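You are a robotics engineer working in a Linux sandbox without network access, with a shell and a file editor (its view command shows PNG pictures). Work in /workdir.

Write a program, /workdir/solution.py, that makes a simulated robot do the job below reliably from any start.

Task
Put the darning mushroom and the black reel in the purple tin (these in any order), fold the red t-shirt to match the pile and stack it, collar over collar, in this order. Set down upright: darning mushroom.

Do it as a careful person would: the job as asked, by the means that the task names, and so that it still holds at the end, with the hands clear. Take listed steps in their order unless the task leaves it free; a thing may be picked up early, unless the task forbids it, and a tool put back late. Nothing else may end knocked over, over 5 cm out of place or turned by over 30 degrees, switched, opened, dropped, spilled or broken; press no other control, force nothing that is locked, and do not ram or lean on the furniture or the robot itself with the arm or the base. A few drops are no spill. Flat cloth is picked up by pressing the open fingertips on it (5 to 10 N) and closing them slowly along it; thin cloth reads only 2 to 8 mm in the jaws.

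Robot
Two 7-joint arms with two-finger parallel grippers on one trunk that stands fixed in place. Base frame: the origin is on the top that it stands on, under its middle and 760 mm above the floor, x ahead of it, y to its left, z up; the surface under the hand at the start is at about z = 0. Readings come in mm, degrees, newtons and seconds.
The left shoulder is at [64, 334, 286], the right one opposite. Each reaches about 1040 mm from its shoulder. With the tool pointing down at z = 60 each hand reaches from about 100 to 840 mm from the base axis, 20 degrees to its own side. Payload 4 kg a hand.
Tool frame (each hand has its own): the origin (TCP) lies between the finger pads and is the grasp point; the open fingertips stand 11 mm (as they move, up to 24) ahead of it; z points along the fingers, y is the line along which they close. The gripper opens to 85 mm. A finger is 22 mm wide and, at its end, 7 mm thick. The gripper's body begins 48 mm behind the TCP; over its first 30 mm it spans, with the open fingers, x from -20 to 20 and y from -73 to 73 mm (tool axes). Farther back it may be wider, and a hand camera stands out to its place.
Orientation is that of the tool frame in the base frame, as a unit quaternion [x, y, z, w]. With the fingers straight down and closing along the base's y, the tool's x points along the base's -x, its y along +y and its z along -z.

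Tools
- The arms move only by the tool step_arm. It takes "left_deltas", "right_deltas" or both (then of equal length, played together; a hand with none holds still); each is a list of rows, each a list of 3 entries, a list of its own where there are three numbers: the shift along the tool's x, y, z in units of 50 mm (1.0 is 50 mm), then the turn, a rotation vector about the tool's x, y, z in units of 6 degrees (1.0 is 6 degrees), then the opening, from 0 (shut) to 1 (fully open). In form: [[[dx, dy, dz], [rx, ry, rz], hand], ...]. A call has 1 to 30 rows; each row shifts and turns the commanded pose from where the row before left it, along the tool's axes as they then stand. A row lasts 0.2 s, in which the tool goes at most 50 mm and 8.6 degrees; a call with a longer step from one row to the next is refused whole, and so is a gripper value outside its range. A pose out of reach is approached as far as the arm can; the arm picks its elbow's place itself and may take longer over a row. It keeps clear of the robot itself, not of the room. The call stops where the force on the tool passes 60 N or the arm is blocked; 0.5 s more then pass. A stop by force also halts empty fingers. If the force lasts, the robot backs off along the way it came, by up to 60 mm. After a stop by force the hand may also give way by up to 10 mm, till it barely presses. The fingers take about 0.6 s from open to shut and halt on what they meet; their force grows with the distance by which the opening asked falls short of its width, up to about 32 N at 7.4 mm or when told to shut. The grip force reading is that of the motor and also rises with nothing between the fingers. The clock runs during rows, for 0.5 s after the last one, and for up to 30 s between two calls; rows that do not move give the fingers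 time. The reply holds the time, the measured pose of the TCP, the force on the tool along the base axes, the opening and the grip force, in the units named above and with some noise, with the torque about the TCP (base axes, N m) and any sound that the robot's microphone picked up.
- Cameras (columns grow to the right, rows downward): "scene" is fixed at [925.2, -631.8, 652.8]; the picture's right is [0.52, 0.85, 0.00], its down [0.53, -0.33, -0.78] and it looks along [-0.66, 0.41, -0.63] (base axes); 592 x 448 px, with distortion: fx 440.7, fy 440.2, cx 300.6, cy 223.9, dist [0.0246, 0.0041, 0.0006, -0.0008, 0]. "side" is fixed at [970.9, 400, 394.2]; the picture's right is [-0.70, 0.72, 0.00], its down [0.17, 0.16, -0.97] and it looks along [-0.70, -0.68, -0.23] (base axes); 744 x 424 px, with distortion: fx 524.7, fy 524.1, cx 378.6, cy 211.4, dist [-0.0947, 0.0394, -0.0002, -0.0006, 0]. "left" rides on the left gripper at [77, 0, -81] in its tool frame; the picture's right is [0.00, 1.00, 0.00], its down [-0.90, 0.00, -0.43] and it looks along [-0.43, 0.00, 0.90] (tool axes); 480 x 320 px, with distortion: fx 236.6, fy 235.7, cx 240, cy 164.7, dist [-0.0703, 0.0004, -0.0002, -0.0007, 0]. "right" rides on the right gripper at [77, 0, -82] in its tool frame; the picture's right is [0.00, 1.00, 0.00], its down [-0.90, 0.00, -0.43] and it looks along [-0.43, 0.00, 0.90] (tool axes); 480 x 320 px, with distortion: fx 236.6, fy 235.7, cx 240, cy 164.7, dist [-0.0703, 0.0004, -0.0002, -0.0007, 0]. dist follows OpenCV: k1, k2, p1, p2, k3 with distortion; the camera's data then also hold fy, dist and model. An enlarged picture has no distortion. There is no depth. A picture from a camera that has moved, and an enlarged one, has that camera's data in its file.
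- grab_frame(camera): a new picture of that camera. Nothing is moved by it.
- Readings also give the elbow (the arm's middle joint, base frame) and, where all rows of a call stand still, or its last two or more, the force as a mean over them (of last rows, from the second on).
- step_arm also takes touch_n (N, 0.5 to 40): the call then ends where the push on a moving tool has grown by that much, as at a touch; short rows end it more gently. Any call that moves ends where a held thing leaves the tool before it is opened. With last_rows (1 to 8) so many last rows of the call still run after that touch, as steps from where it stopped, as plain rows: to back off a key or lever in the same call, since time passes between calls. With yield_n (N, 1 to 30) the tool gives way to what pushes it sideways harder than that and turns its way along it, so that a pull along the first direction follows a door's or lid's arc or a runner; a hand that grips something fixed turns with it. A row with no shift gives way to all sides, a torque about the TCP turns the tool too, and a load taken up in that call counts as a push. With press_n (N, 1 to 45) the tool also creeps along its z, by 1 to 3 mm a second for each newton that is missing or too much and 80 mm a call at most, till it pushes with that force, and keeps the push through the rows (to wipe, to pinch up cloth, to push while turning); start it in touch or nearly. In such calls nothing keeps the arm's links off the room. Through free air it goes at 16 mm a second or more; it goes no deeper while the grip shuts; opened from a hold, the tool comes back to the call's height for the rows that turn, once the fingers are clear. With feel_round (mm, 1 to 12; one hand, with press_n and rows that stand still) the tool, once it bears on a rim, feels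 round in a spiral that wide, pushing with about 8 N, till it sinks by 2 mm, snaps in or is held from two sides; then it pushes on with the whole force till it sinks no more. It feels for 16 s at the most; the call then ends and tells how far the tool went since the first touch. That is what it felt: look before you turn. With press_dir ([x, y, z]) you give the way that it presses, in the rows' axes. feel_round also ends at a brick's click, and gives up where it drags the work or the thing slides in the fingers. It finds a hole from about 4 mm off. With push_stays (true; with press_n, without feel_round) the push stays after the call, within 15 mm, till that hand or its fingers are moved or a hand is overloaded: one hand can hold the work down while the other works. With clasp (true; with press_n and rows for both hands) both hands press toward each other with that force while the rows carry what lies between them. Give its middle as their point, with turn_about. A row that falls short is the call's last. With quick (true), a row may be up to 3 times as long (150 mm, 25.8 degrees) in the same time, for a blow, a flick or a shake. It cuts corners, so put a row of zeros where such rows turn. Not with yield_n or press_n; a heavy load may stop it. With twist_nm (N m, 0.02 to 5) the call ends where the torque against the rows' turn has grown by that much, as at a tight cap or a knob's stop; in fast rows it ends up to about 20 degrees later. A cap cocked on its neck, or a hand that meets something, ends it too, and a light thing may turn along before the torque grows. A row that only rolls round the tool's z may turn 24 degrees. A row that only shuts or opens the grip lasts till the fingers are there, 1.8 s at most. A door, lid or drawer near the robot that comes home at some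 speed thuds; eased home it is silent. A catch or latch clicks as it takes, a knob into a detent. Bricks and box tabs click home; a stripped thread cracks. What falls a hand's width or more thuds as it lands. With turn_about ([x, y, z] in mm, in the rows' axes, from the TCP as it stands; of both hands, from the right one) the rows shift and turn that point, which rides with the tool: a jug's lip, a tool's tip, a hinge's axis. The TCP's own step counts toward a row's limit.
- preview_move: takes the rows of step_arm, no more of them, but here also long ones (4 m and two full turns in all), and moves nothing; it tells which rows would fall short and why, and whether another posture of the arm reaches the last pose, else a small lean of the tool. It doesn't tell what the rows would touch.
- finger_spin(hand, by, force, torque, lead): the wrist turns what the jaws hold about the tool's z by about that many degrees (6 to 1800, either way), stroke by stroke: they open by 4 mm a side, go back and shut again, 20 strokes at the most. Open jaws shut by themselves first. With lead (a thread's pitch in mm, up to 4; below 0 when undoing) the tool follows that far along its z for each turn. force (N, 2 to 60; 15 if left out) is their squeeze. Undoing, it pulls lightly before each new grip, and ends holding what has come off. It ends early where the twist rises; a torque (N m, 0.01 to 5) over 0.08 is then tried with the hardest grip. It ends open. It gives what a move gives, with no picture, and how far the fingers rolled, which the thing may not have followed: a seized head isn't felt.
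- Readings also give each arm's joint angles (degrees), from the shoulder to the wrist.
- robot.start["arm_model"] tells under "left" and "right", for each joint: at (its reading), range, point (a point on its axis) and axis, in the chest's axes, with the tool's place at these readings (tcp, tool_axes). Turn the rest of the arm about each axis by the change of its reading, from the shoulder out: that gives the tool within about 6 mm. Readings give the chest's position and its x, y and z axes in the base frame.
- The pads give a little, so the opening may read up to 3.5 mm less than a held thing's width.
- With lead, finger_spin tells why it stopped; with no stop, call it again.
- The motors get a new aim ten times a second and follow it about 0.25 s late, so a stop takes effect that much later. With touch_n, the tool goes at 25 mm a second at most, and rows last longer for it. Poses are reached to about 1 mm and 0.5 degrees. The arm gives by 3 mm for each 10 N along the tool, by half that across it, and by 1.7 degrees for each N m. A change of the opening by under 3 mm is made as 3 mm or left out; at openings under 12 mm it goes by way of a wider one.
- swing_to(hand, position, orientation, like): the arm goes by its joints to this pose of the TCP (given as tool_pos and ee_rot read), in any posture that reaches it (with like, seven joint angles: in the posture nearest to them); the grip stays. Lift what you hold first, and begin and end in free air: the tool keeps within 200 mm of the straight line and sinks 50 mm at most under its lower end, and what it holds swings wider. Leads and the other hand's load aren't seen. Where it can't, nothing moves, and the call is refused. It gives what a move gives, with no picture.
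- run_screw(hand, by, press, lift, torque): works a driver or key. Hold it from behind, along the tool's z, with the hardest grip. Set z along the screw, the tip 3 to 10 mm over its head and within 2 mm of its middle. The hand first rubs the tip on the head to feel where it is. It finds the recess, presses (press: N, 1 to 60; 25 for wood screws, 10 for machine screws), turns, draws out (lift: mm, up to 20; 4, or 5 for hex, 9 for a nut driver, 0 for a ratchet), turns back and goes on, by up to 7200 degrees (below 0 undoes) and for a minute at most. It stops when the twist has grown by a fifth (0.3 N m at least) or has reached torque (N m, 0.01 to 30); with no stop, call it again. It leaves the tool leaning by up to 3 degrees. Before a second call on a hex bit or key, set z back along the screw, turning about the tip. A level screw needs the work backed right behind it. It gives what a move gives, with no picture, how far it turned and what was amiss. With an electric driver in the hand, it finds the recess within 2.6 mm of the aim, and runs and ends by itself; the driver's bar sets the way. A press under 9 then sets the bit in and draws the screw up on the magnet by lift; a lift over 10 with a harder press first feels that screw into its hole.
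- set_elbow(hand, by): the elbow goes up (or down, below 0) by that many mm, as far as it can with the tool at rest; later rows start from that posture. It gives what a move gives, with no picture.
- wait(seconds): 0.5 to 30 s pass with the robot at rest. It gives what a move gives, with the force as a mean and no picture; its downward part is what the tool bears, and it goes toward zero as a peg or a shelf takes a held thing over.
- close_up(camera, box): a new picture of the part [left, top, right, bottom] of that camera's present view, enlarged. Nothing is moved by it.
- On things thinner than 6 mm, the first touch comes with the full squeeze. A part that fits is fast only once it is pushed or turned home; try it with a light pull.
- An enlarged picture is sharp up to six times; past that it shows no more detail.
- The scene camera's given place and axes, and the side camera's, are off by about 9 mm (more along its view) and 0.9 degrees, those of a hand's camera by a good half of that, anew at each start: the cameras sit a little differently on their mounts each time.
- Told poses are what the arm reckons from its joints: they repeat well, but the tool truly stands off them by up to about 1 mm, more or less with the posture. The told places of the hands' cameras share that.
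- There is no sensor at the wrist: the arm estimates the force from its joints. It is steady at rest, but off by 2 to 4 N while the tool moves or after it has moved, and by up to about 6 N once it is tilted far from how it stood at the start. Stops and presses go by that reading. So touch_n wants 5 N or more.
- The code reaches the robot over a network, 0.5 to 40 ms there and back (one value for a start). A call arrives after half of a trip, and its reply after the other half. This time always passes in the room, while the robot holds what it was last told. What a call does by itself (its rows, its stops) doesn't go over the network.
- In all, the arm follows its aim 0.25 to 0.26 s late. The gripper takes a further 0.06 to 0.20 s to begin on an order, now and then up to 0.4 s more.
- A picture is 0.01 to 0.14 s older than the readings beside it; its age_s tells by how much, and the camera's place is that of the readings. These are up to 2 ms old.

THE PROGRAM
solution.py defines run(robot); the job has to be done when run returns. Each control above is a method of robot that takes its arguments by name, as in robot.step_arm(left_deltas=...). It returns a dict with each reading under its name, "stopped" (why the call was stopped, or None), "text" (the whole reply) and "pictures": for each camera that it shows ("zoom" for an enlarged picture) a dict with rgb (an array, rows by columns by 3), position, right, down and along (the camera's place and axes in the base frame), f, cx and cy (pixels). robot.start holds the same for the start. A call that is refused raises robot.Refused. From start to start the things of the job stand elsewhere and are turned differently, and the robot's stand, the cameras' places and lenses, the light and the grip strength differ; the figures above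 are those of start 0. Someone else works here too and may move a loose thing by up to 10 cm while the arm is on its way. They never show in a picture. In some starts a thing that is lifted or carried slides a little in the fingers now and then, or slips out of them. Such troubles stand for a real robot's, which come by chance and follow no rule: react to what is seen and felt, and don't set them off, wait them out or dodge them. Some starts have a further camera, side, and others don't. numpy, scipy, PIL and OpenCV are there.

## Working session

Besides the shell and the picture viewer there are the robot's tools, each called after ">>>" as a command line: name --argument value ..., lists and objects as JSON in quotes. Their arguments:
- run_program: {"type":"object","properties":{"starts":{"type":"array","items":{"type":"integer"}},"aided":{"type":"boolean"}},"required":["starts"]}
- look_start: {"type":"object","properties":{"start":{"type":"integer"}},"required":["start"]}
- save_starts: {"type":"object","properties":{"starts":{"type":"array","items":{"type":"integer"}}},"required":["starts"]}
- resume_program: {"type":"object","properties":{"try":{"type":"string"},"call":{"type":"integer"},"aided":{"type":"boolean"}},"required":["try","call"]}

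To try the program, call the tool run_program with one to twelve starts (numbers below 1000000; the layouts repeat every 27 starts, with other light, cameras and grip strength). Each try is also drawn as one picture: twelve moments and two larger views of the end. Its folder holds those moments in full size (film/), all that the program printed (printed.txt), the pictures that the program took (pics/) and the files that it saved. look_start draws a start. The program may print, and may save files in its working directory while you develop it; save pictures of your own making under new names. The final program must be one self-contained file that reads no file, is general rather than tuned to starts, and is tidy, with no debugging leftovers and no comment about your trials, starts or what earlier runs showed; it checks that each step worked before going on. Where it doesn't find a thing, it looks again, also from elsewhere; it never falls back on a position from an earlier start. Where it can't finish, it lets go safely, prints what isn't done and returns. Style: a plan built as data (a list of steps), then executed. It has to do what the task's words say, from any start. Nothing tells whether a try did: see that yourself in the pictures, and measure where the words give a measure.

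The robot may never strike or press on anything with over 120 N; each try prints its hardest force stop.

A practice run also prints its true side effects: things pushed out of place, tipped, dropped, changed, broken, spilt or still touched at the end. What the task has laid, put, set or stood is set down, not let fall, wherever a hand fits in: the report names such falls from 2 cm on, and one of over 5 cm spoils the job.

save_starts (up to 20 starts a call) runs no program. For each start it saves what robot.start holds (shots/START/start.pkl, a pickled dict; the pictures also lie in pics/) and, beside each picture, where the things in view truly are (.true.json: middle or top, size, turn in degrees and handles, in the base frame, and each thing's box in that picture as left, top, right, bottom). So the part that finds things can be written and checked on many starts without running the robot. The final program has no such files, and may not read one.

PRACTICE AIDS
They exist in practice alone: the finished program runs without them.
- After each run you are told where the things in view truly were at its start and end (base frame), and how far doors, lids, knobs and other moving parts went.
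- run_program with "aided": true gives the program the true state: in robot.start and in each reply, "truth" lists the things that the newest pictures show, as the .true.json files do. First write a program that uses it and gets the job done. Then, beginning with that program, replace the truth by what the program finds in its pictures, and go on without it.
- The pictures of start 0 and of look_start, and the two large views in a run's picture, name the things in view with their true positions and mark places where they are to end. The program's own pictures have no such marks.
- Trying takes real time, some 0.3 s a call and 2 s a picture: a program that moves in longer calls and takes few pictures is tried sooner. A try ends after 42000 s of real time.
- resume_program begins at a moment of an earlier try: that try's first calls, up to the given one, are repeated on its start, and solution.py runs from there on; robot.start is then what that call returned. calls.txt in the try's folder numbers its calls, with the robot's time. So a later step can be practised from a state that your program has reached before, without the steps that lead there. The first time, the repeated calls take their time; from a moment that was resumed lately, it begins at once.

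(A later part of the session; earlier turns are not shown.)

>>> run_program --starts '[4322,4325,4321,4326,4327,4330,4341,4342,4343,4331,4337,4340]' --aided false

```text
start 4322: the program ran to its end; ended at 856 s after 562 calls; force stops 0; side effects: none; picture: runs/031_start4322/film.png
truly, at the start (base frame, mm): darning mushroom middle [157.0, 375.0, 41.0], turned 90.0 degrees; purple tin top [185.0, 245.0, 13.0], turned 90.0 degrees; black reel middle [223.0, 410.0, 29.0], turned 90.0 degrees; red t-shirt middle [327.0, -139.0, 32.0], its own corners (two of the hem, then the upper outer ends) [[406.0, -135.0, 1.0], [334.0, -144.0, 1.0], [278.0, -41.0, 1.0], [382.0, -216.0, 1.0]], the middle of its top edge [243.0, -117.0, 5.0], 20% lying open; folded yellow t-shirt middle [405.0, 260.0, 40.0], turned 91.0 degrees; wrist strap middle [224.0, 630.0, 2.0]; folded teal t-shirt middle [406.0, 268.0, 19.0], turned 89.0 degrees; white pile board middle [406.0, 265.0, 5.0], turned 90.0 degrees; charging cable plug middle [175.0, 648.0, 3.0], turned 126.0 degrees; purple tin middle [185.0, 245.0, 27.0], turned 90.0 degrees; power bank middle [139.0, 715.0, 12.0], turned 79.0 degrees
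truly, at the end (base frame, mm): darning mushroom middle [184.0, 213.0, 45.0], turned 90.0 degrees; purple tin top [185.0, 245.0, 13.0], turned 90.0 degrees; black reel middle [186.0, 267.0, 33.0], turned 92.0 degrees; red t-shirt middle [368.0, 256.0, 63.0], its own corners (two of the hem, then the upper outer ends) [[298.0, 245.0, 54.0], [297.0, 298.0, 52.0], [324.0, 213.0, 74.0], [347.0, 283.0, 59.0]], the middle of its top edge [287.0, 288.0, 28.0], 26% lying open; folded yellow t-shirt middle [405.0, 260.0, 40.0], turned 91.0 degrees; folded teal t-shirt middle [406.0, 268.0, 19.0], turned 89.0 degrees; white pile board middle [406.0, 265.0, 5.0], turned 90.0 degrees; purple tin middle [185.0, 245.0, 27.0], turned 90.0 degrees; small work board middle [185.0, 300.0, 5.0], turned 90.0 degrees
truly, parts that move: cream card box lid turns from 90 (shut) to 0 (open) degrees: 0 at the start, 0 to 0 on the way, 0 at the end; cream card box back wall turns from 90 (shut) to 0 (open) degrees: -0 at the start, -0 to -0 on the way, -0 at the end; cream card box right lid wing turns from 90 (shut) to 0 (open) degrees: 0 at the start, 0 to 0 on the way, 0 at the end; blue door tag turns from -35 (shut) to 35 (open) degrees: -0 at the start, -0 to -0 on the way, -0 at the end; door key turns from -35 (shut) to 35 (open) degrees: 0 at the start, 0 to 0 on the way, 0 at the end; bead loop turns from -35 (shut) to 35 (open) degrees: 0 at the start, 0 to 0 on the way, 0 at the end; black door tag turns from -35 (shut) to 35 (open) degrees: -0 at the start, -0 to -0 on the way, -0 at the end; key fob turns from -35 (shut) to 35 (open) degrees: -0 at the start, -0 to -0 on the way, -0 at the end
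stack the shirt on the pile: the time is up
stack the shirt on the pile: the time is up
stack the shirt on the pile: the time is up
stack the shirt on the pile: the time is up
stack the shirt on the pile: the time is up
not done: stack the shirt on the pile; see that the darning mushroom still stands in the tin; see that the black reel still stands in the tin
BRIEF spread@11 g9.7 g8.0 ext[[-139,-110],[64,103]] ext[[-142,-110],[64,102]] ext[[-142,-111],[64,102]] ext[[-142,-110],[64,102]] ext[[-142,-110],[64,102]] moves 15 wall 13600

start 4325: the program ran to its end; ended at 724 s after 486 calls; force stops 0; side effects: none; picture: runs/031_start4325/film.png
truly, at the start (base frame, mm): darning mushroom middle [157.0, 375.0, 41.0], turned 90.0 degrees; purple tin top [185.0, 245.0, 13.0], turned 90.0 degrees; black reel middle [223.0, 410.0, 29.0], turned 90.0 degrees; red t-shirt middle [333.0, -121.0, 32.0], its own corners (two of the hem, then the upper outer ends) [[254.0, -125.0, 1.0], [326.0, -116.0, 1.0], [382.0, -219.0, 1.0], [278.0, -44.0, 1.0]], the middle of its top edge [417.0, -143.0, 5.0], 20% lying open; folded yellow t-shirt middle [404.0, 280.0, 40.0], turned 91.0 degrees; folded teal t-shirt middle [405.0, 288.0, 19.0], turned 89.0 degrees; white pile board middle [405.0, 285.0, 5.0], turned 90.0 degrees; wrist strap middle [224.0, 630.0, 2.0]; purple tin middle [185.0, 245.0, 27.0], turned 90.0 degrees; charging cable plug middle [175.0, 648.0, 3.0], turned 126.0 degrees; small work board middle [185.0, 300.0, 5.0], turned 90.0 degrees; power bank middle [139.0, 715.0, 12.0], turned 79.0 degrees
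truly, at the end (base frame, mm): darning mushroom middle [187.0, 214.0, 45.0], turned 93.0 degrees; purple tin top [185.0, 245.0, 13.0], turned 90.0 degrees; black reel middle [187.0, 276.0, 33.0], turned 92.0 degrees; red t-shirt middle [224.0, -96.0, 9.0], its own corners (two of the hem, then the upper outer ends) [[377.0, 79.0, 16.0], [121.0, 117.0, 10.0], [-1.0, -156.0, 17.0], [437.0, -230.0, 2.0]], the middle of its top edge [224.0, -119.0, 2.0], 70% lying open; water bottle middle [-159.0, -155.0, 94.0], turned 102.0 degrees; bottle cap middle [-159.0, -155.0, 185.0], turned 102.0 degrees; crumpled tissue middle [-118.0, -71.0, 8.0], its own corners [[-110.0, -95.0, 0.0], [-100.0, -59.0, 0.0], [-125.0, -51.0, 0.0], [-141.0, -87.0, 0.0]], 56% lying open; purple tin middle [185.0, 245.0, 27.0], turned 90.0 degrees; bead loop middle [-108.0, -254.0, 5.0], turned to 0.0 degrees (shut -35.0, open 35.0); door key middle [-87.0, -281.0, 7.0], turned to 0.0 degrees (shut -35.0, open 35.0); blue door tag middle [-71.0, -294.0, 4.0], turned to -0.0 degrees (shut -35.0, open 35.0); cellar key middle [-80.0, -296.0, 1.0], turned to 0.0 degrees (shut -35.0, open 35.0); black door tag middle [-97.0, -311.0, 2.0], turned to -0.0 degrees (shut -35.0, open 35.0); bunch of keys middle [-117.0, -294.0, 4.0], turned 90.0 degrees; small work board middle [185.0, 300.0, 5.0], turned 90.0 degrees; key fob middle [-159.0, -304.0, 7.0], turned to -0.0 degrees (shut -35.0, open 35.0)
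truly, parts that move: cream card box right lid wing turns from 90 (shut) to 0 (open) degrees: 0 at the start, 0 to 0 on the way, 0 at the end; cream card box right back ear turns from 90 (shut) to 0 (open) degrees: 0 at the start, 0 to 0 on the way, 0 at the end; cream card box right side turns from 90 (shut) to 0 (open) degrees: 0 at the start, 0 to 0 on the way, 0 at the end; blue door tag turns from -35 (shut) to 35 (open) degrees: -0 at the start, -0 to -0 on the way, -0 at the end; door key turns from -35 (shut) to 35 (open) degrees: 0 at the start, 0 to 0 on the way, 0 at the end; bead loop turns from -35 (shut) to 35 (open) degrees: 0 at the start, 0 to 0 on the way, 0 at the end; cellar key turns from -35 (shut) to 35 (open) degrees: 0 at the start, 0 to 0 on the way, 0 at the end; cream card box right front ear turns from 90 (shut) to 0 (open) degrees: -0 at the start, -0 to -0 on the way, -0 at the end
spread the shirt face down: a hand did not reach its pose
stack the shirt on the pile: the folded shirt is not of the pile's size
spread the shirt face down: the shirt does not come to lie flat
spread the shirt face down: the shirt does not come to lie flat
spread the shirt face down: the shirt does not come to lie flat
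spread the shirt face down: the shirt does not come to lie flat
spread the shirt face down: the shirt does not come to lie flat
spread the shirt face down: the shirt does not come to lie flat
spread the shirt face down: the shirt does not come to lie flat
not done: spread the shirt face down; fold in the shirt's left side; fold in the shirt's right side; fold the shirt's upper half down; stack the shirt on the pile; see that the darning mushroom still stands in the tin; see that the black reel still stands in the tin
BRIEF spread@5 g9.2/8.8 ext[[-141,-101],[68,97]] g8.3/10.0 moves 13 wall 13675

start 4321: the program ran to its end; ended at 793 s after 525 calls; force stops 0; side effects: none; picture: runs/031_start4321/film.png
truly, at the start (base frame, mm): darning mushroom middle [157.0, 375.0, 41.0], turned 90.0 degrees; purple tin top [185.0, 245.0, 13.0], turned 90.0 degrees; black reel middle [223.0, 410.0, 29.0], turned 90.0 degrees; red t-shirt middle [333.0, -121.0, 32.0], its own corners (two of the hem, then the upper outer ends) [[254.0, -125.0, 1.0], [326.0, -116.0, 1.0], [382.0, -219.0, 1.0], [278.0, -44.0, 1.0]], the middle of its top edge [417.0, -143.0, 5.0], 20% lying open; folded yellow t-shirt middle [404.0, 280.0, 40.0], turned 91.0 degrees; folded teal t-shirt middle [405.0, 288.0, 19.0], turned 89.0 degrees; white pile board middle [405.0, 285.0, 5.0], turned 90.0 degrees; wrist strap middle [224.0, 630.0, 2.0]; purple tin middle [185.0, 245.0, 27.0], turned 90.0 degrees
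truly, at the end (base frame, mm): darning mushroom middle [184.0, 210.0, 45.0], turned 90.0 degrees; purple tin top [185.0, 245.0, 13.0], turned 90.0 degrees; black reel middle [186.0, 274.0, 33.0], turned 91.0 degrees; red t-shirt middle [311.0, -157.0, 5.0], its own corners (two of the hem, then the upper outer ends) [[560.0, -269.0, 14.0], [492.0, 35.0, 2.0], [142.0, 57.0, 2.0], [236.0, -420.0, 6.0]], the middle of its top edge [233.0, -167.0, 2.0], 85% lying open; purple tin middle [185.0, 245.0, 27.0], turned 90.0 degrees; blue shorts middle [431.0, -541.0, 31.0], its own corners (two of the hem, then the upper outer ends) [[480.0, -557.0, 1.0], [438.0, -442.0, 1.0], [397.0, -490.0, 1.0], [400.0, -535.0, 1.0]], the middle of its top edge [338.0, -571.0, 5.0], 26% lying open; crumpled tissue middle [-118.0, -71.0, 8.0], its own corners [[-110.0, -95.0, 0.0], [-100.0, -59.0, 0.0], [-125.0, -51.0, 0.0], [-141.0, -87.0, 0.0]], 56% lying open; small work board middle [185.0, 300.0, 5.0], turned 90.0 degrees; blue door tag middle [-71.0, -294.0, 4.0], turned to -0.0 degrees (shut -35.0, open 35.0); water bottle middle [-159.0, -155.0, 94.0], turned 102.0 degrees; bottle cap middle [-159.0, -155.0, 185.0], turned 102.0 degrees; door key middle [-87.0, -281.0, 7.0], turned to 0.0 degrees (shut -35.0, open 35.0); black door tag middle [-97.0, -311.0, 2.0], turned to -0.0 degrees (shut -35.0, open 35.0); folded yellow t-shirt middle [404.0, 280.0, 40.0], turned 91.0 degrees; bunch of keys middle [-117.0, -294.0, 4.0], turned 90.0 degrees; bead loop middle [-108.0, -254.0, 5.0], turned to 0.0 degrees (shut -35.0, open 35.0)
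truly, parts that move: door key turns from -35 (shut) to 35 (open) degrees: 0 at the start, 0 to 0 on the way, 0 at the end; bead loop turns from -35 (shut) to 35 (open) degrees: 0 at the start, 0 to 0 on the way, 0 at the end; blue door tag turns from -35 (shut) to 35 (open) degrees: -0 at the start, -0 to -0 on the way, -0 at the end; black door tag turns from -35 (shut) to 35 (open) degrees: -0 at the start, -0 to -0 on the way, -0 at the end; key fob turns from -35 (shut) to 35 (open) degrees: -0 at the start, -0 to -0 on the way, -0 at the end; cellar key turns from -35 (shut) to 35 (open) degrees: 0 at the start, 0 to 0 on the way, 0 at the end; remote plus key slides from 0 (shut) to 2 (open) mm: -0 at the start, -0 to -0 on the way, -0 at the end; remote minus key slides from 0 (shut) to 2 (open) mm: -0 at the start, -0 to -0 on the way, -0 at the end
stack the shirt on the pile: the folded shirt is not square
spread the shirt face down: the shirt does not come to lie flat
spread the shirt face down: the shirt does not come to lie flat
spread the shirt face down: the shirt does not come to lie flat
spread the shirt face down: the shirt does not come to lie flat
spread the shirt face down: the shirt does not come to lie flat
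spread the shirt face down: the shirt does not come to lie flat
spread the shirt face down: the shirt does not come to lie flat
spread the shirt face down: the shirt does not come to lie flat
not done: spread the shirt face down; fold in the shirt's left side; fold in the shirt's right side; fold the shirt's upper half down; stack the shirt on the pile; see that the darning mushroom still stands in the tin; see that the black reel still stands in the tin
BRIEF spread@4 g8.3/10.4 ext[[-130,-120],[80,85]] g8.3/12.0 moves 15 wall 13578

start 4326: the program ran to its end; ended at 776 s after 494 calls; force stops 0; side effects: none; picture: runs/031_start4326/film.png
truly, at the start (base frame, mm): darning mushroom middle [157.0, 375.0, 41.0], turned 90.0 degrees; purple tin top [185.0, 245.0, 13.0], turned 90.0 degrees; black reel middle [223.0, 410.0, 29.0], turned 90.0 degrees; red t-shirt middle [330.0, -143.0, 35.0], its own corners (two of the hem, then the upper outer ends) [[323.0, -187.0, 1.0], [303.0, -137.0, 2.0], [320.0, -27.0, 1.0], [388.0, -183.0, 1.0]], the middle of its top edge [331.0, -114.0, 56.0], 18% lying open; folded yellow t-shirt middle [404.0, 280.0, 40.0], turned 91.0 degrees; folded teal t-shirt middle [405.0, 288.0, 19.0], turned 89.0 degrees; wrist strap middle [224.0, 630.0, 2.0]; white pile board middle [405.0, 285.0, 5.0], turned 90.0 degrees; purple tin middle [185.0, 245.0, 27.0], turned 90.0 degrees; charging cable plug middle [175.0, 648.0, 3.0], turned 126.0 degrees
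truly, at the end (base frame, mm): darning mushroom middle [188.0, 212.0, 45.0], turned 90.0 degrees; purple tin top [185.0, 245.0, 13.0], turned 90.0 degrees; black reel middle [184.0, 275.0, 33.0], turned 91.0 degrees; red t-shirt middle [395.0, 282.0, 67.0], its own corners (two of the hem, then the upper outer ends) [[346.0, 274.0, 62.0], [323.0, 315.0, 62.0], [328.0, 311.0, 86.0], [384.0, 314.0, 65.0]], the middle of its top edge [351.0, 287.0, 53.0], 26% lying open; purple tin middle [185.0, 245.0, 27.0], turned 90.0 degrees; folded yellow t-shirt middle [404.0, 280.0, 40.0], turned 91.0 degrees; small work board middle [185.0, 300.0, 5.0], turned 90.0 degrees; folded teal t-shirt middle [405.0, 288.0, 19.0], turned 89.0 degrees; white pile board middle [405.0, 285.0, 5.0], turned 90.0 degrees
truly, parts that move: blue door tag turns from -35 (shut) to 35 (open) degrees: -0 at the start, -0 to -0 on the way, -0 at the end; door key turns from -35 (shut) to 35 (open) degrees: 0 at the start, 0 to 0 on the way, 0 at the end; bead loop turns from -35 (shut) to 35 (open) degrees: 0 at the start, 0 to 0 on the way, 0 at the end; black door tag turns from -35 (shut) to 35 (open) degrees: -0 at the start, -0 to -0 on the way, -0 at the end; key fob turns from -35 (shut) to 35 (open) degrees: -0 at the start, -0 to -0 on the way, -0 at the end; remote minus key slides from 0 (shut) to 2 (open) mm: -0 at the start, -0 to -0 on the way, -0 at the end; remote plus key slides from 0 (shut) to 2 (open) mm: -0 at the start, -0 to -0 on the way, -0 at the end; cellar key turns from -35 (shut) to 35 (open) degrees: 0 at the start, 0 to 0 on the way, 0 at the end
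fold the shirt's upper half down: stopped in row 14 (left hand): the arm was blocked (hand on something outside); the commanded pose is now the measured one
all steps are done
BRIEF spread@8 g8.7/11.5 ext[[-140,-114],[69,102]] g10.1/8.4 moves 13 wall 13434

start 4327: the program ran to its end; ended at 638 s after 413 calls; force stops 0; side effects: none; picture: runs/031_start4327/film.png
truly, at the start (base frame, mm): darning mushroom middle [157.0, 375.0, 41.0], turned 90.0 degrees; purple tin top [185.0, 245.0, 13.0], turned 90.0 degrees; black reel middle [223.0, 410.0, 29.0], turned 90.0 degrees; red t-shirt middle [333.0, -121.0, 32.0], its own corners (two of the hem, then the upper outer ends) [[254.0, -125.0, 1.0], [326.0, -116.0, 1.0], [382.0, -219.0, 1.0], [278.0, -44.0, 1.0]], the middle of its top edge [417.0, -143.0, 5.0], 20% lying open; wrist strap middle [224.0, 630.0, 2.0]; charging cable plug middle [175.0, 648.0, 3.0], turned 126.0 degrees; folded yellow t-shirt middle [404.0, 280.0, 40.0], turned 91.0 degrees; power bank middle [139.0, 715.0, 12.0], turned 79.0 degrees; folded teal t-shirt middle [405.0, 288.0, 19.0], turned 89.0 degrees; white pile board middle [405.0, 285.0, 5.0], turned 90.0 degrees
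truly, at the end (base frame, mm): darning mushroom middle [187.0, 210.0, 45.0], turned 91.0 degrees; purple tin top [185.0, 245.0, 13.0], turned 90.0 degrees; black reel middle [183.0, 275.0, 33.0], turned 91.0 degrees; red t-shirt middle [409.0, 282.0, 65.0], its own corners (two of the hem, then the upper outer ends) [[326.0, 253.0, 55.0], [324.0, 280.0, 58.0], [438.0, 314.0, 64.0], [393.0, 281.0, 55.0]], the middle of its top edge [304.0, 275.0, 52.0], 27% lying open; purple tin middle [185.0, 245.0, 27.0], turned 90.0 degrees; small work board middle [185.0, 300.0, 5.0], turned 90.0 degrees; folded yellow t-shirt middle [404.0, 280.0, 40.0], turned 91.0 degrees; folded teal t-shirt middle [405.0, 288.0, 19.0], turned 89.0 degrees; white pile board middle [405.0, 285.0, 5.0], turned 90.0 degrees; thread spool middle [-3.0, 418.0, 12.0], turned 164.0 degrees
truly, parts that move: door key turns from -35 (shut) to 35 (open) degrees: 0 at the start, 0 to 0 on the way, 0 at the end; bead loop turns from -35 (shut) to 35 (open) degrees: 0 at the start, 0 to 0 on the way, 0 at the end; blue door tag turns from -35 (shut) to 35 (open) degrees: -0 at the start, -0 to -0 on the way, -0 at the end; black door tag turns from -35 (shut) to 35 (open) degrees: -0 at the start, -0 to -0 on the way, -0 at the end; key fob turns from -35 (shut) to 35 (open) degrees: -0 at the start, -0 to -0 on the way, -0 at the end; cellar key turns from -35 (shut) to 35 (open) degrees: 0 at the start, 0 to 0 on the way, 0 at the end
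all steps are done
BRIEF spread@7 g9.1/8.4 ext[[-117,-95],[99,100]] moves 11 wall 11045

start 4330: the program ran to its end; ended at 628 s after 440 calls; force stops 0; side effects: none; picture: runs/031_start4330/film.png
truly, at the start (base frame, mm): darning mushroom middle [157.0, 375.0, 41.0], turned 90.0 degrees; purple tin top [185.0, 245.0, 13.0], turned 90.0 degrees; black reel middle [223.0, 410.0, 29.0], turned 90.0 degrees; red t-shirt middle [327.0, -139.0, 32.0], its own corners (two of the hem, then the upper outer ends) [[406.0, -134.0, 1.0], [334.0, -143.0, 1.0], [278.0, -41.0, 1.0], [382.0, -216.0, 1.0]], the middle of its top edge [243.0, -117.0, 5.0], 20% lying open; folded yellow t-shirt middle [404.0, 280.0, 40.0], turned 91.0 degrees; folded teal t-shirt middle [405.0, 289.0, 19.0], turned 89.0 degrees; white pile board middle [405.0, 285.0, 5.0], turned 90.0 degrees; purple tin middle [185.0, 245.0, 27.0], turned 90.0 degrees; wrist strap middle [224.0, 630.0, 2.0]; small work board middle [185.0, 300.0, 5.0], turned 90.0 degrees
truly, at the end (base frame, mm): darning mushroom middle [187.0, 211.0, 45.0], turned 90.0 degrees; purple tin top [185.0, 245.0, 13.0], turned 90.0 degrees; black reel middle [184.0, 276.0, 33.0], turned 92.0 degrees; red t-shirt middle [398.0, 279.0, 63.0], its own corners (two of the hem, then the upper outer ends) [[323.0, 258.0, 61.0], [320.0, 316.0, 66.0], [367.0, 257.0, 70.0], [363.0, 240.0, 59.0]], the middle of its top edge [286.0, 277.0, 51.0], 29% lying open; purple tin middle [185.0, 245.0, 27.0], turned 90.0 degrees; small work board middle [185.0, 300.0, 5.0], turned 90.0 degrees; folded yellow t-shirt middle [404.0, 280.0, 40.0], turned 91.0 degrees; folded teal t-shirt middle [405.0, 289.0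, 19.0], turned 89.0 degrees; white pile board middle [405.0, 285.0, 5.0], turned 90.0 degrees; thread spool middle [-3.0, 418.0, 12.0], turned 164.0 degrees; wrist strap middle [224.0, 630.0, 2.0]; charging cable plug middle [175.0, 648.0, 3.0], turned 126.0 degrees
truly, parts that move: blue door tag turns from -35 (shut) to 35 (open) degrees: -0 at the start, -0 to -0 on the way, -0 at the end; door key turns from -35 (shut) to 35 (open) degrees: 0 at the start, 0 to 0 on the way, 0 at the end; bead loop turns from -35 (shut) to 35 (open) degrees: 0 at the start, 0 to 0 on the way, 0 at the end; black door tag turns from -35 (shut) to 35 (open) degrees: -0 at the start, -0 to -0 on the way, -0 at the end; key fob turns from -35 (shut) to 35 (open) degrees: -0 at the start, -0 to -0 on the way, -0 at the end; remote minus key slides from 0 (shut) to 2 (open) mm: -0 at the start, -0 to -0 on the way, -0 at the end; remote plus key slides from 0 (shut) to 2 (open) mm: -0 at the start, -0 to -0 on the way, -0 at the end; cellar key turns from -35 (shut) to 35 (open) degrees: 0 at the start, 0 to 0 on the way, 0 at the end
stand the black reel in the tin: a hand did not reach its pose
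stand the black reel in the tin: a hand did not reach its pose
stand the black reel in the tin: a hand did not reach its pose
stand the black reel in the tin: a hand did not reach its pose
stand the black reel in the tin: a hand did not reach its pose
not done: stand the black reel in the tin
BRIEF spread@6 g8.7 g8.4 ext[[-132,-96],[95,99]] moves 10 wall 11482

start 4341: the program ran to its end; ended at 657 s after 424 calls; force stops 0; side effects: none; picture: runs/031_start4341/film.png
truly, at the start (base frame, mm): darning mushroom middle [157.0, 375.0, 41.0], turned 90.0 degrees; purple tin top [185.0, 245.0, 13.0], turned 90.0 degrees; black reel middle [223.0, 410.0, 29.0], turned 90.0 degrees; red t-shirt middle [333.0, -121.0, 32.0], its own corners (two of the hem, then the upper outer ends) [[254.0, -125.0, 1.0], [326.0, -116.0, 1.0], [382.0, -219.0, 1.0], [278.0, -44.0, 1.0]], the middle of its top edge [417.0, -143.0, 5.0], 20% lying open; folded yellow t-shirt middle [404.0, 280.0, 41.0], turned 91.0 degrees; folded teal t-shirt middle [405.0, 288.0, 19.0], turned 89.0 degrees; sewing thread middle [252.0, 480.0, 0.0]; white pile board middle [405.0, 285.0, 5.0], turned 90.0 degrees; purple tin middle [185.0, 245.0, 27.0], turned 90.0 degrees; wrist strap middle [224.0, 630.0, 2.0]
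truly, at the end (base frame, mm): darning mushroom middle [188.0, 213.0, 45.0], turned 90.0 degrees; purple tin top [185.0, 245.0, 13.0], turned 90.0 degrees; black reel middle [184.0, 275.0, 33.0], turned 90.0 degrees; red t-shirt middle [408.0, 276.0, 66.0], its own corners (two of the hem, then the upper outer ends) [[337.0, 244.0, 56.0], [338.0, 285.0, 72.0], [416.0, 332.0, 72.0], [398.0, 295.0, 56.0]], the middle of its top edge [317.0, 278.0, 53.0], 27% lying open; purple tin middle [185.0, 245.0, 27.0], turned 90.0 degrees; small work board middle [185.0, 300.0, 5.0], turned 90.0 degrees; folded yellow t-shirt middle [404.0, 280.0, 41.0], turned 91.0 degrees; folded teal t-shirt middle [405.0, 288.0, 19.0], turned 89.0 degrees; sewing thread middle [252.0, 480.0, 0.0]; white pile board middle [405.0, 285.0, 5.0], turned 90.0 degrees; thread spool middle [-3.0, 418.0, 12.0], turned 164.0 degrees
truly, parts that move: blue door tag turns from -35 (shut) to 35 (open) degrees: -0 at the start, -0 to -0 on the way, -0 at the end; black door tag turns from -35 (shut) to 35 (open) degrees: -0 at the start, -0 to -0 on the way, -0 at the end; door key turns from -35 (shut) to 35 (open) degrees: 0 at the start, 0 to 0 on the way, 0 at the end; bead loop turns from -35 (shut) to 35 (open) degrees: 0 at the start, 0 to 0 on the way, 0 at the end; key fob turns from -35 (shut) to 35 (open) degrees: -0 at the start, -0 to -0 on the way, -0 at the end; cellar key turns from -35 (shut) to 35 (open) degrees: 0 at the start, 0 to 0 on the way, 0 at the end; remote plus key slides from 0 (shut) to 2 (open) mm: -0 at the start, -0 to -0 on the way, -0 at the end; remote minus key slides from 0 (shut) to 2 (open) mm: -0 at the start, -0 to -0 on the way, -0 at the end
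all steps are done
BRIEF spread@7 g7.7/11.7 ext[[-120,-103],[101,99]] moves 11 wall 11383

start 4342: the program ran to its end; ended at 786 s after 513 calls; force stops 0; side effects: none; picture: runs/031_start4342/film.png
truly, at the start (base frame, mm): darning mushroom middle [157.0, 375.0, 41.0], turned 90.0 degrees; purple tin top [185.0, 245.0, 13.0], turned 90.0 degrees; black reel middle [223.0, 410.0, 29.0], turned 90.0 degrees; red t-shirt middle [330.0, -117.0, 35.0], its own corners (two of the hem, then the upper outer ends) [[337.0, -73.0, 1.0], [357.0, -123.0, 2.0], [339.0, -233.0, 1.0], [272.0, -77.0, 1.0]], the middle of its top edge [329.0, -146.0, 57.0], 18% lying open; folded yellow t-shirt middle [404.0, 280.0, 40.0], turned 91.0 degrees; folded teal t-shirt middle [405.0, 288.0, 19.0], turned 89.0 degrees; wrist strap middle [224.0, 630.0, 2.0]; white pile board middle [405.0, 285.0, 5.0], turned 90.0 degrees; charging cable plug middle [175.0, 648.0, 3.0], turned 126.0 degrees; purple tin middle [185.0, 245.0, 27.0], turned 90.0 degrees; small work board middle [185.0, 300.0, 5.0], turned 90.0 degrees
truly, at the end (base frame, mm): darning mushroom middle [188.0, 210.0, 45.0], turned 91.0 degrees; purple tin top [185.0, 245.0, 13.0], turned 90.0 degrees; black reel middle [185.0, 273.0, 33.0], turned 91.0 degrees; red t-shirt middle [390.0, 275.0, 64.0], its own corners (two of the hem, then the upper outer ends) [[334.0, 271.0, 57.0], [316.0, 320.0, 55.0], [342.0, 241.0, 73.0], [342.0, 293.0, 56.0]], the middle of its top edge [282.0, 303.0, 34.0], 28% lying open; folded yellow t-shirt middle [404.0, 280.0, 40.0], turned 91.0 degrees; small work board middle [185.0, 300.0, 5.0], turned 90.0 degrees; purple tin middle [185.0,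 245.0, 27.0], turned 90.0 degrees; folded teal t-shirt middle [405.0, 288.0, 19.0], turned 89.0 degrees; white pile board middle [405.0, 285.0, 5.0], turned 90.0 degrees; wrist strap middle [224.0, 630.0, 2.0]; thread spool middle [-3.0, 418.0, 12.0], turned 164.0 degrees; charging cable plug middle [175.0, 648.0, 3.0], turned 126.0 degrees; power bank middle [139.0, 715.0, 12.0], turned 79.0 degrees
truly, parts that move: blue door tag turns from -35 (shut) to 35 (open) degrees: -0 at the start, -0 to -0 on the way, -0 at the end; door key turns from -35 (shut) to 35 (open) degrees: 0 at the start, 0 to 0 on the way, 0 at the end; black door tag turns from -35 (shut) to 35 (open) degrees: -0 at the start, -0 to -0 on the way, -0 at the end; bead loop turns from -35 (shut) to 35 (open) degrees: 0 at the start, 0 to 0 on the way, 0 at the end; cellar key turns from -35 (shut) to 35 (open) degrees: 0 at the start, 0 to 0 on the way, 0 at the end; key fob turns from -35 (shut) to 35 (open) degrees: -0 at the start, -0 to -0 on the way, -0 at the end; remote minus key slides from 0 (shut) to 2 (open) mm: -0 at the start, -0 to -0 on the way, -0 at the end; remote plus key slides from 0 (shut) to 2 (open) mm: -0 at the start, -0 to -0 on the way, -0 at the end
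all steps are done
BRIEF spread@10 g7.6 g8.4 ext[[-124,-103],[92,97]] moves 14 wall 13187

start 4343: the program ran to its end; ended at 616 s after 406 calls; force stops 0; side effects: none; picture: runs/031_start4343/film.png
truly, at the start (base frame, mm): darning mushroom middle [157.0, 375.0, 41.0], turned 90.0 degrees; purple tin top [185.0, 245.0, 13.0], turned 90.0 degrees; black reel middle [223.0, 410.0, 29.0], turned 90.0 degrees; red t-shirt middle [330.0, -117.0, 35.0], its own corners (two of the hem, then the upper outer ends) [[337.0, -73.0, 1.0], [357.0, -123.0, 2.0], [339.0, -233.0, 1.0], [272.0, -77.0, 1.0]], the middle of its top edge [329.0, -146.0, 57.0], 18% lying open; folded yellow t-shirt middle [404.0, 280.0, 40.0], turned 91.0 degrees; folded teal t-shirt middle [405.0, 288.0, 19.0], turned 89.0 degrees; white pile board middle [405.0, 285.0, 5.0], turned 90.0 degrees; wrist strap middle [224.0, 630.0, 2.0]; charging cable plug middle [175.0, 648.0, 3.0], turned 126.0 degrees; small work board middle [185.0, 300.0, 5.0], turned 90.0 degrees
truly, at the end (base frame, mm): darning mushroom middle [185.0, 212.0, 45.0], turned 90.0 degrees; purple tin top [185.0, 245.0, 13.0], turned 90.0 degrees; black reel middle [184.0, 277.0, 33.0], turned 90.0 degrees; red t-shirt middle [412.0, 282.0, 67.0], its own corners (two of the hem, then the upper outer ends) [[316.0, 265.0, 55.0], [312.0, 306.0, 56.0], [348.0, 320.0, 60.0], [468.0, 260.0, 62.0]], the middle of its top edge [311.0, 263.0, 55.0], 26% lying open; purple tin middle [185.0, 245.0, 27.0], turned 90.0 degrees; folded yellow t-shirt middle [404.0, 280.0, 40.0], turned 91.0 degrees; small work board middle [185.0, 300.0, 5.0], turned 90.0 degrees; folded teal t-shirt middle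 [405.0, 288.0, 19.0], turned 89.0 degrees; white pile board middle [405.0, 285.0, 5.0], turned 90.0 degrees
truly, parts that move: blue door tag turns from -35 (shut) to 35 (open) degrees: -0 at the start, -0 to -0 on the way, -0 at the end; door key turns from -35 (shut) to 35 (open) degrees: 0 at the start, 0 to 0 on the way, 0 at the end; black door tag turns from -35 (shut) to 35 (open) degrees: -0 at the start, -0 to -0 on the way, -0 at the end; bead loop turns from -35 (shut) to 35 (open) degrees: 0 at the start, 0 to 0 on the way, 0 at the end; key fob turns from -35 (shut) to 35 (open) degrees: -0 at the start, -0 to -0 on the way, -0 at the end; cellar key turns from -35 (shut) to 35 (open) degrees: 0 at the start, 0 to 0 on the way, 0 at the end; remote plus key slides from 0 (shut) to 2 (open) mm: -0 at the start, -0 to -0 on the way, -0 at the end; remote minus key slides from 0 (shut) to 2 (open) mm: -0 at the start, -0 to -0 on the way, -0 at the end
all steps are done
BRIEF spread@6 g8.4 g10.7 ext[[-121,-94],[112,101]] moves 11 wall 10606

start 4331: the program ran to its end; ended at 658 s after 436 calls; force stops 0; side effects: none; picture: runs/031_start4331/film.png
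truly, at the start (base frame, mm): darning mushroom middle [153.0, 176.0, 41.0], turned 88.0 degrees; purple tin top [177.0, 45.0, 13.0], turned 88.0 degrees; black reel middle [221.0, 209.0, 29.0], turned 88.0 degrees; red t-shirt middle [331.0, -343.0, 35.0], its own corners (two of the hem, then the upper outer ends) [[323.0, -387.0, 1.0], [303.0, -337.0, 2.0], [321.0, -227.0, 1.0], [388.0, -382.0, 1.0]], the middle of its top edge [331.0, -313.0, 56.0], 18% lying open; folded yellow t-shirt middle [410.0, 73.0, 40.0], turned 93.0 degrees; folded teal t-shirt middle [409.0, 80.0, 19.0], turned 90.0 degrees; white pile board middle [411.0, 78.0, 5.0], turned 92.0 degrees; purple tin middle [177.0, 45.0, 27.0], turned 88.0 degrees; small work board middle [179.0, 100.0, 5.0], turned 88.0 degrees
truly, at the end (base frame, mm): darning mushroom middle [177.0, 12.0, 45.0], turned 88.0 degrees; purple tin top [177.0, 45.0, 13.0], turned 88.0 degrees; black reel middle [180.0, 75.0, 33.0], turned 87.0 degrees; red t-shirt middle [382.0, 61.0, 60.0], its own corners (two of the hem, then the upper outer ends) [[326.0, -14.0, 54.0], [326.0, 91.0, 55.0], [315.0, 51.0, 52.0], [336.0, 9.0, 56.0]], the middle of its top edge [283.0, 48.0, 6.0], 30% lying open; purple tin middle [177.0, 45.0, 27.0], turned 88.0 degrees; small work board middle [179.0, 100.0, 5.0], turned 88.0 degrees; folded yellow t-shirt middle [410.0, 73.0, 40.0], turned 93.0 degrees; folded teal t-shirt middle [409.0, 80.0, 19.0], turned 90.0 degrees; white pile board middle [411.0, 78.0, 5.0], turned 92.0 degrees; thread spool middle [-3.0, 218.0, 12.0], turned 164.0 degrees
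truly, parts that move: blue door tag turns from -35 (shut) to 35 (open) degrees: -0 at the start, -0 to -0 on the way, -0 at the end; door key turns from -35 (shut) to 35 (open) degrees: 0 at the start, 0 to 0 on the way, 0 at the end; black door tag turns from -35 (shut) to 35 (open) degrees: -0 at the start, -0 to -0 on the way, -0 at the end; bead loop turns from -35 (shut) to 35 (open) degrees: 0 at the start, 0 to 0 on the way, 0 at the end; key fob turns from -35 (shut) to 35 (open) degrees: -0 at the start, -0 to -0 on the way, -0 at the end; cellar key turns from -35 (shut) to 35 (open) degrees: 0 at the start, 0 to 0 on the way, 0 at the end; remote plus key slides from 0 (shut) to 2 (open) mm: -0 at the start, -0 to -0 on the way, -0 at the end
fold the shirt's upper half down: stopped in row 14 (right hand): the held thing left the tool; the commanded pose is now the measured one
fold the shirt's upper half down: stopped in row 14 (left hand): the arm was blocked (hand on something outside); the commanded pose is now the measured one
all steps are done
BRIEF spread@6 g8.8/10.8 ext[[-138,-108],[78,99]] moves 11 wall 12513

start 4337: the program ran to its end; ended at 466 s after 296 calls; force stops 0; side effects: none; picture: runs/031_start4337/film.png
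truly, at the start (base frame, mm): darning mushroom middle [199.0, -119.0, 41.0], turned 135.0 degrees; purple tin top [311.0, -191.0, 13.0], turned 135.0 degrees; black reel middle [221.0, -47.0, 29.0], turned 135.0 degrees; red t-shirt middle [669.0, -344.0, 35.0], its own corners (two of the hem, then the upper outer ends) [[644.0, -309.0, 1.0], [693.0, -330.0, 2.0], [758.0, -419.0, 1.0], [601.0, -357.0, 1.0]], the middle of its top edge [690.0, -365.0, 57.0], 18% lying open; bottle cap middle [351.0, -717.0, 185.0], turned 147.0 degrees; water bottle middle [351.0, -717.0, 94.0], turned 147.0 degrees; folded yellow t-shirt middle [441.0, -11.0, 40.0], turned 136.0 degrees; crumpled tissue middle [320.0, -629.0, 8.0], its own corners [[343.0, -640.0, 0.0], [324.0, -607.0, 0.0], [301.0, -620.0, 0.0], [315.0, -656.0, 0.0]], 56% lying open; door key middle [491.0, -755.0, 7.0], turned to 0.0 degrees (shut -35.0, open 35.0); bead loop middle [456.0, -751.0, 5.0], turned to 0.0 degrees (shut -35.0, open 35.0); blue door tag middle [511.0, -753.0, 4.0], turned to -0.0 degrees (shut -35.0, open 35.0); folded teal t-shirt middle [436.0, -5.0, 19.0], turned 134.0 degrees; tub lid middle [339.0, -834.0, 115.0], turned 139.0 degrees; white pile board middle [438.0, -7.0, 5.0], turned 135.0 degrees; black door tag middle [505.0, -784.0, 2.0], turned to -0.0 degrees (shut -35.0, open 35.0); bunch of keys middle [479.0, -786.0, 4.0], turned 135.0 degrees
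truly, at the end (base frame, mm): darning mushroom middle [334.0, -214.0, 45.0], turned 135.0 degrees; purple tin top [311.0, -191.0, 13.0], turned 135.0 degrees; black reel middle [289.0, -169.0, 33.0], turned 134.0 degrees; red t-shirt middle [454.0, -6.0, 64.0], its own corners (two of the hem, then the upper outer ends) [[410.0, -50.0, 65.0], [365.0, -52.0, 59.0], [430.0, 49.0, 62.0], [466.0, -33.0, 61.0]], the middle of its top edge [372.0, -84.0, 58.0], 28% lying open; purple tin middle [311.0, -191.0, 27.0], turned 135.0 degrees; small work board middle [272.0, -152.0, 5.0], turned 135.0 degrees; folded yellow t-shirt middle [441.0, -11.0, 40.0], turned 136.0 degrees; folded teal t-shirt middle [436.0, -5.0, 19.0], turned 134.0 degrees; white pile board middle [438.0, -7.0, 5.0], turned 135.0 degrees; thread spool middle [56.0, -201.0, 12.0], turned -151.0 degrees
truly, parts that move: door key turns from -35 (shut) to 35 (open) degrees: 0 at the start, 0 to 0 on the way, 0 at the end; bead loop turns from -35 (shut) to 35 (open) degrees: 0 at the start, 0 to 0 on the way, 0 at the end; blue door tag turns from -35 (shut) to 35 (open) degrees: -0 at the start, -0 to -0 on the way, -0 at the end; black door tag turns from -35 (shut) to 35 (open) degrees: -0 at the start, -0 to -0 on the way, -0 at the end; key fob turns from -35 (shut) to 35 (open) degrees: -0 at the start, -0 to -0 on the way, -0 at the end; cellar key turns from -35 (shut) to 35 (open) degrees: 0 at the start, 0 to 0 on the way, 0 at the end; remote plus key slides from 0 (shut) to 2 (open) mm: -0 at the start, -0 to -0 on the way, -0 at the end; remote minus key slides from 0 (shut) to 2 (open) mm: -0 at the start, -0 to -0 on the way, -0 at the end
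all steps are done
BRIEF spread@3 g7.7/8.3 ext[[-111,-107],[110,93]] moves 8 wall 8335

start 4340: the program ran to its end; ended at 764 s after 493 calls; force stops 0; side effects: pile board was pushed out of place; picture: runs/031_start4340/film.png
truly, at the start (base frame, mm): darning mushroom middle [199.0, -119.0, 41.0], turned 135.0 degrees; purple tin top [311.0, -191.0, 13.0], turned 135.0 degrees; black reel middle [221.0, -47.0, 29.0], turned 135.0 degrees; red t-shirt middle [683.0, -362.0, 32.0], its own corners (two of the hem, then the upper outer ends) [[736.0, -303.0, 1.0], [691.0, -360.0, 1.0], [579.0, -328.0, 1.0], [776.0, -378.0, 1.0]], the middle of its top edge [608.0, -406.0, 5.0], 20% lying open; bottle cap middle [351.0, -717.0, 185.0], turned 147.0 degrees; folded yellow t-shirt middle [450.0, -16.0, 40.0], turned 139.0 degrees; folded teal t-shirt middle [444.0, -13.0, 19.0], turned 136.0 degrees; white pile board middle [447.0, -12.0, 5.0], turned 138.0 degrees; water bottle middle [351.0, -717.0, 94.0], turned 147.0 degrees; crumpled tissue middle [320.0, -629.0, 8.0], its own corners [[343.0, -640.0, 0.0], [324.0, -607.0, 0.0], [301.0, -620.0, 0.0], [315.0, -656.0, 0.0]], 56% lying open; purple tin middle [311.0, -191.0, 27.0], turned 135.0 degrees; small work board middle [272.0, -152.0, 5.0], turned 135.0 degrees; bead loop middle [456.0, -751.0, 5.0], turned to 0.0 degrees (shut -35.0, open 35.0); butterfly ornament middle [111.0, -741.0, 295.0], turned 135.0 degrees; door key middle [491.0, -755.0, 7.0], turned to 0.0 degrees (shut -35.0, open 35.0)
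truly, at the end (base frame, mm): darning mushroom middle [325.0, -224.0, 45.0], turned 132.0 degrees; black reel middle [280.0, -174.0, 33.0], turned 138.0 degrees; red t-shirt middle [691.0, -438.0, 8.0], its own corners (two of the hem, then the upper outer ends) [[754.0, -187.0, 19.0], [601.0, -420.0, 6.0], [831.0, -666.0, 14.0], [539.0, -339.0, 1.0]], the middle of its top edge [596.0, -573.0, 2.0], 60% lying open; blue shorts middle [1041.0, -573.0, 31.0], its own corners (two of the hem, then the upper outer ends) [[1087.0, -549.0, 1.0], [976.0, -497.0, 1.0], [981.0, -561.0, 1.0], [1014.0, -590.0, 1.0]], the middle of its top edge [996.0, -660.0, 5.0], 26% lying open; white pile board middle [476.0, -104.0, 5.0], turned 126.0 degrees; folded teal t-shirt middle [456.0, -65.0, 19.0], turned 123.0 degrees; folded yellow t-shirt middle [459.0, -43.0, 40.0], turned 129.0 degrees; blue door tag middle [511.0, -753.0, 4.0], turned to -0.0 degrees (shut -35.0, open 35.0); black door tag middle [505.0, -784.0, 2.0], turned to -0.0 degrees (shut -35.0, open 35.0); door key middle [491.0, -755.0, 7.0], turned to 0.0 degrees (shut -35.0, open 35.0); bunch of keys middle [479.0, -786.0, 4.0], turned 135.0 degrees; bead loop middle [456.0, -751.0, 5.0], turned to 0.0 degrees (shut -35.0, open 35.0)
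truly, parts that move: bead loop turns from -35 (shut) to 35 (open) degrees: 0 at the start, 0 to 0 on the way, 0 at the end; door key turns from -35 (shut) to 35 (open) degrees: 0 at the start, 0 to 0 on the way, 0 at the end; blue door tag turns from -35 (shut) to 35 (open) degrees: -0 at the start, -0 to -0 on the way, -0 at the end; black door tag turns from -35 (shut) to 35 (open) degrees: -0 at the start, -0 to -0 on the way, -0 at the end; key fob turns from -35 (shut) to 35 (open) degrees: -0 at the start, -0 to -0 on the way, -0 at the end; cellar key turns from -35 (shut) to 35 (open) degrees: 0 at the start, 0 to 0 on the way, 0 at the end; remote plus key slides from 0 (shut) to 2 (open) mm: -0 at the start, -0 to -0 on the way, -0 at the end
fold in the shirt's left side: the cloth does not come into the fingers
fold the shirt's upper half down: the folded shirt is not of the pile's size
spread the shirt face down: stopped in row 4 (left hand): the held thing left the tool; the commanded pose is now the measured one
spread the shirt face down: the shirt does not come to lie flat
spread the shirt face down: the shirt does not come to lie flat
spread the shirt face down: the shirt does not come to lie flat
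spread the shirt face down: the shirt does not come to lie flat
spread the shirt face down: the shirt does not come to lie flat
spread the shirt face down: the shirt does not come to lie flat
spread the shirt face down: the shirt does not come to lie flat
not done: spread the shirt face down; fold in the shirt's left side; fold in the shirt's right side; fold the shirt's upper half down; stack the shirt on the pile; see that the darning mushroom still stands in the tin; see that the black reel still stands in the tin
BRIEF spread@4 moves 15 wall 13187
```

```bash
cd /workdir; ls runs | grep 031; ls runs/031_start4322 | head -20; cat /tmp/s2.py; cat /tmp/s1.py; cat dev/pics.py
```

```text
031_start4321
031_start4322
031_start4325
031_start4326
031_start4327
031_start4330
031_start4331
031_start4337
031_start4340
031_start4341
031_start4342
031_start4343
calls.txt
desk.note
film
film.png
log.txt
p000_cal_left.pkl
p001_cal_right.pkl
p002_cal_left.pkl
p003_cal_right.pkl
p004_start_scene.pkl
p005_things_right.pkl
p006_things_zright.pkl
p007_things_zright.pkl
p008_approach_right.pkl
p009_stow_right.pkl
p010_stow_right.pkl
p011_things_right.pkl
p012_things_zright.pkl
p013_things_zright.pkl
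p014_approach_right.pkl
import sys; sys.path.insert(0,'/workdir/dev')
from S import *
import re
ims=[]
for run,s in [('029',x) for x in (2166,2169,2170,2173,2182)]:
    log=open(f'/workdir/runs/{run}_start{s}/log.txt').read(); part=log[log.index('STEP stack'):]
    for l in part.split('\n'):
        if l.startswith(('CHOSE','CORR','TIPS','FOLDED','   ->')) or 'carry t' in l: print(s,re.sub(r' j\[.*?\]','',l)[:190])
    ys=[view(f).T.get('folded yellow t-shirt') for f in sorted(glob.glob(f'/workdir/runs/{run}_start{s}/p*_pile_*.pkl'))]; y=[t for t in ys if t][-1]
    pile=S.Frame(np.array(y['centre'][:2]),S.toward(y['yaw']-90)); print('true pile',y['centre'],y['yaw']-90)
    for l in part.split('\n'):
        if l.startswith('LOOK'):
            f=f'/workdir/runs/{run}_start{s}/'+l.split()[1]; v=view(f); t=v.T['red t-shirt']; print(s,l.split()[1],'true corners in pile',np.rint(pile.local(np.array(t['corners'])[:,:2])).astype(int).tolist(),'neck',np.rint(pile.local(np.array(t['neck'][:2]))),t['top_z'])
            c=np.array(t['centre'][:2]); fr=pile if t['top_z']>70 and np.linalg.norm(c-pile.origin)<80 else S.Frame(c,pile.axis); z=t['centre'][2]
            px=300; g=np.stack(np.meshgrid(np.linspace(-170,170,px),np.linspace(-170,170,px),indexing='ij'),-1); P=fr.at(g[...,:1],g[...,1:])
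            m=v.project(np.dstack([P,np.full((px,px),z)])).astype('f4'); im=cv2.remap(v.rgb,m,None,cv2.INTER_LINEAR); im*=130/np.median(im[120:180,120:180,0]); im=im.clip(0,255).astype('u1')
            if fr is pile: cv2.rectangle(im,(int((170-94.5)/340*px),int((170-114.5)/340*px)),(int((170+94.5)/340*px),int((170+114.5)/340*px)),(255,255,255),1)
            ims.append(label(im,f'{s} {l.split()[1]}'))
show(ims,6,.8)
import sys; sys.path.insert(0,'/workdir/dev')
from S import *
ims=[]
run=sys.argv[1]
for s in sys.argv[2:]:
    fs=sorted(glob.glob(f'/workdir/runs/{run}_start{s}/p*_z*.pkl')); f=fs[-1]; p=pickle.load(open(f,'rb'))
    for t in p.get('truth') or []:
        if 't-shirt' in t['name'] and (t['name'].startswith('red') or s==sys.argv[2]): print(s,{k:v for k,v in t.items() if k!='box'})
    im=p['rgb'].astype('f4'); im*=min(3,150/np.percentile(im,85)); ims.append(label(cv2.resize(im,(540,360),interpolation=cv2.INTER_AREA).clip(0,255).astype('u1'),s+' '+os.path.basename(f)))
show(ims,3,.8)
# pics.py RUN start:n,n,... [start:n..] : raw pictures side by side (480x320 each)
import sys; sys.path.insert(0,'/workdir/dev')
from S import *
ims=[]; W=int(os.environ.get('W',400)); H=W*2//3
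for a in sys.argv[2:]:
    s,ns=a.split(':')
    for n in ns.split(','):
        f=glob.glob(f'/workdir/runs/{sys.argv[1]}_start{s}/p{int(n):03d}_*.pkl')[0]; p=pickle.load(open(f,'rb')); im=p['rgb'].astype('f4')
        if 'scene' in f and os.environ.get('CROP'):
            l,t,w=map(int,os.environ['CROP'].split(',')); im=im[t:t+w*2//3,l:l+w]
        im=im*min(3,120/np.percentile(im,75))
        ims.append(label(cv2.resize(im,(W,H),interpolation=cv2.INTER_AREA if im.shape[1]>W else cv2.INTER_CUBIC).clip(0,255).astype('u1'),s+' '+os.path.basename(f)[:-4]))
show(ims,int(os.environ.get('C',4)),.8)
```

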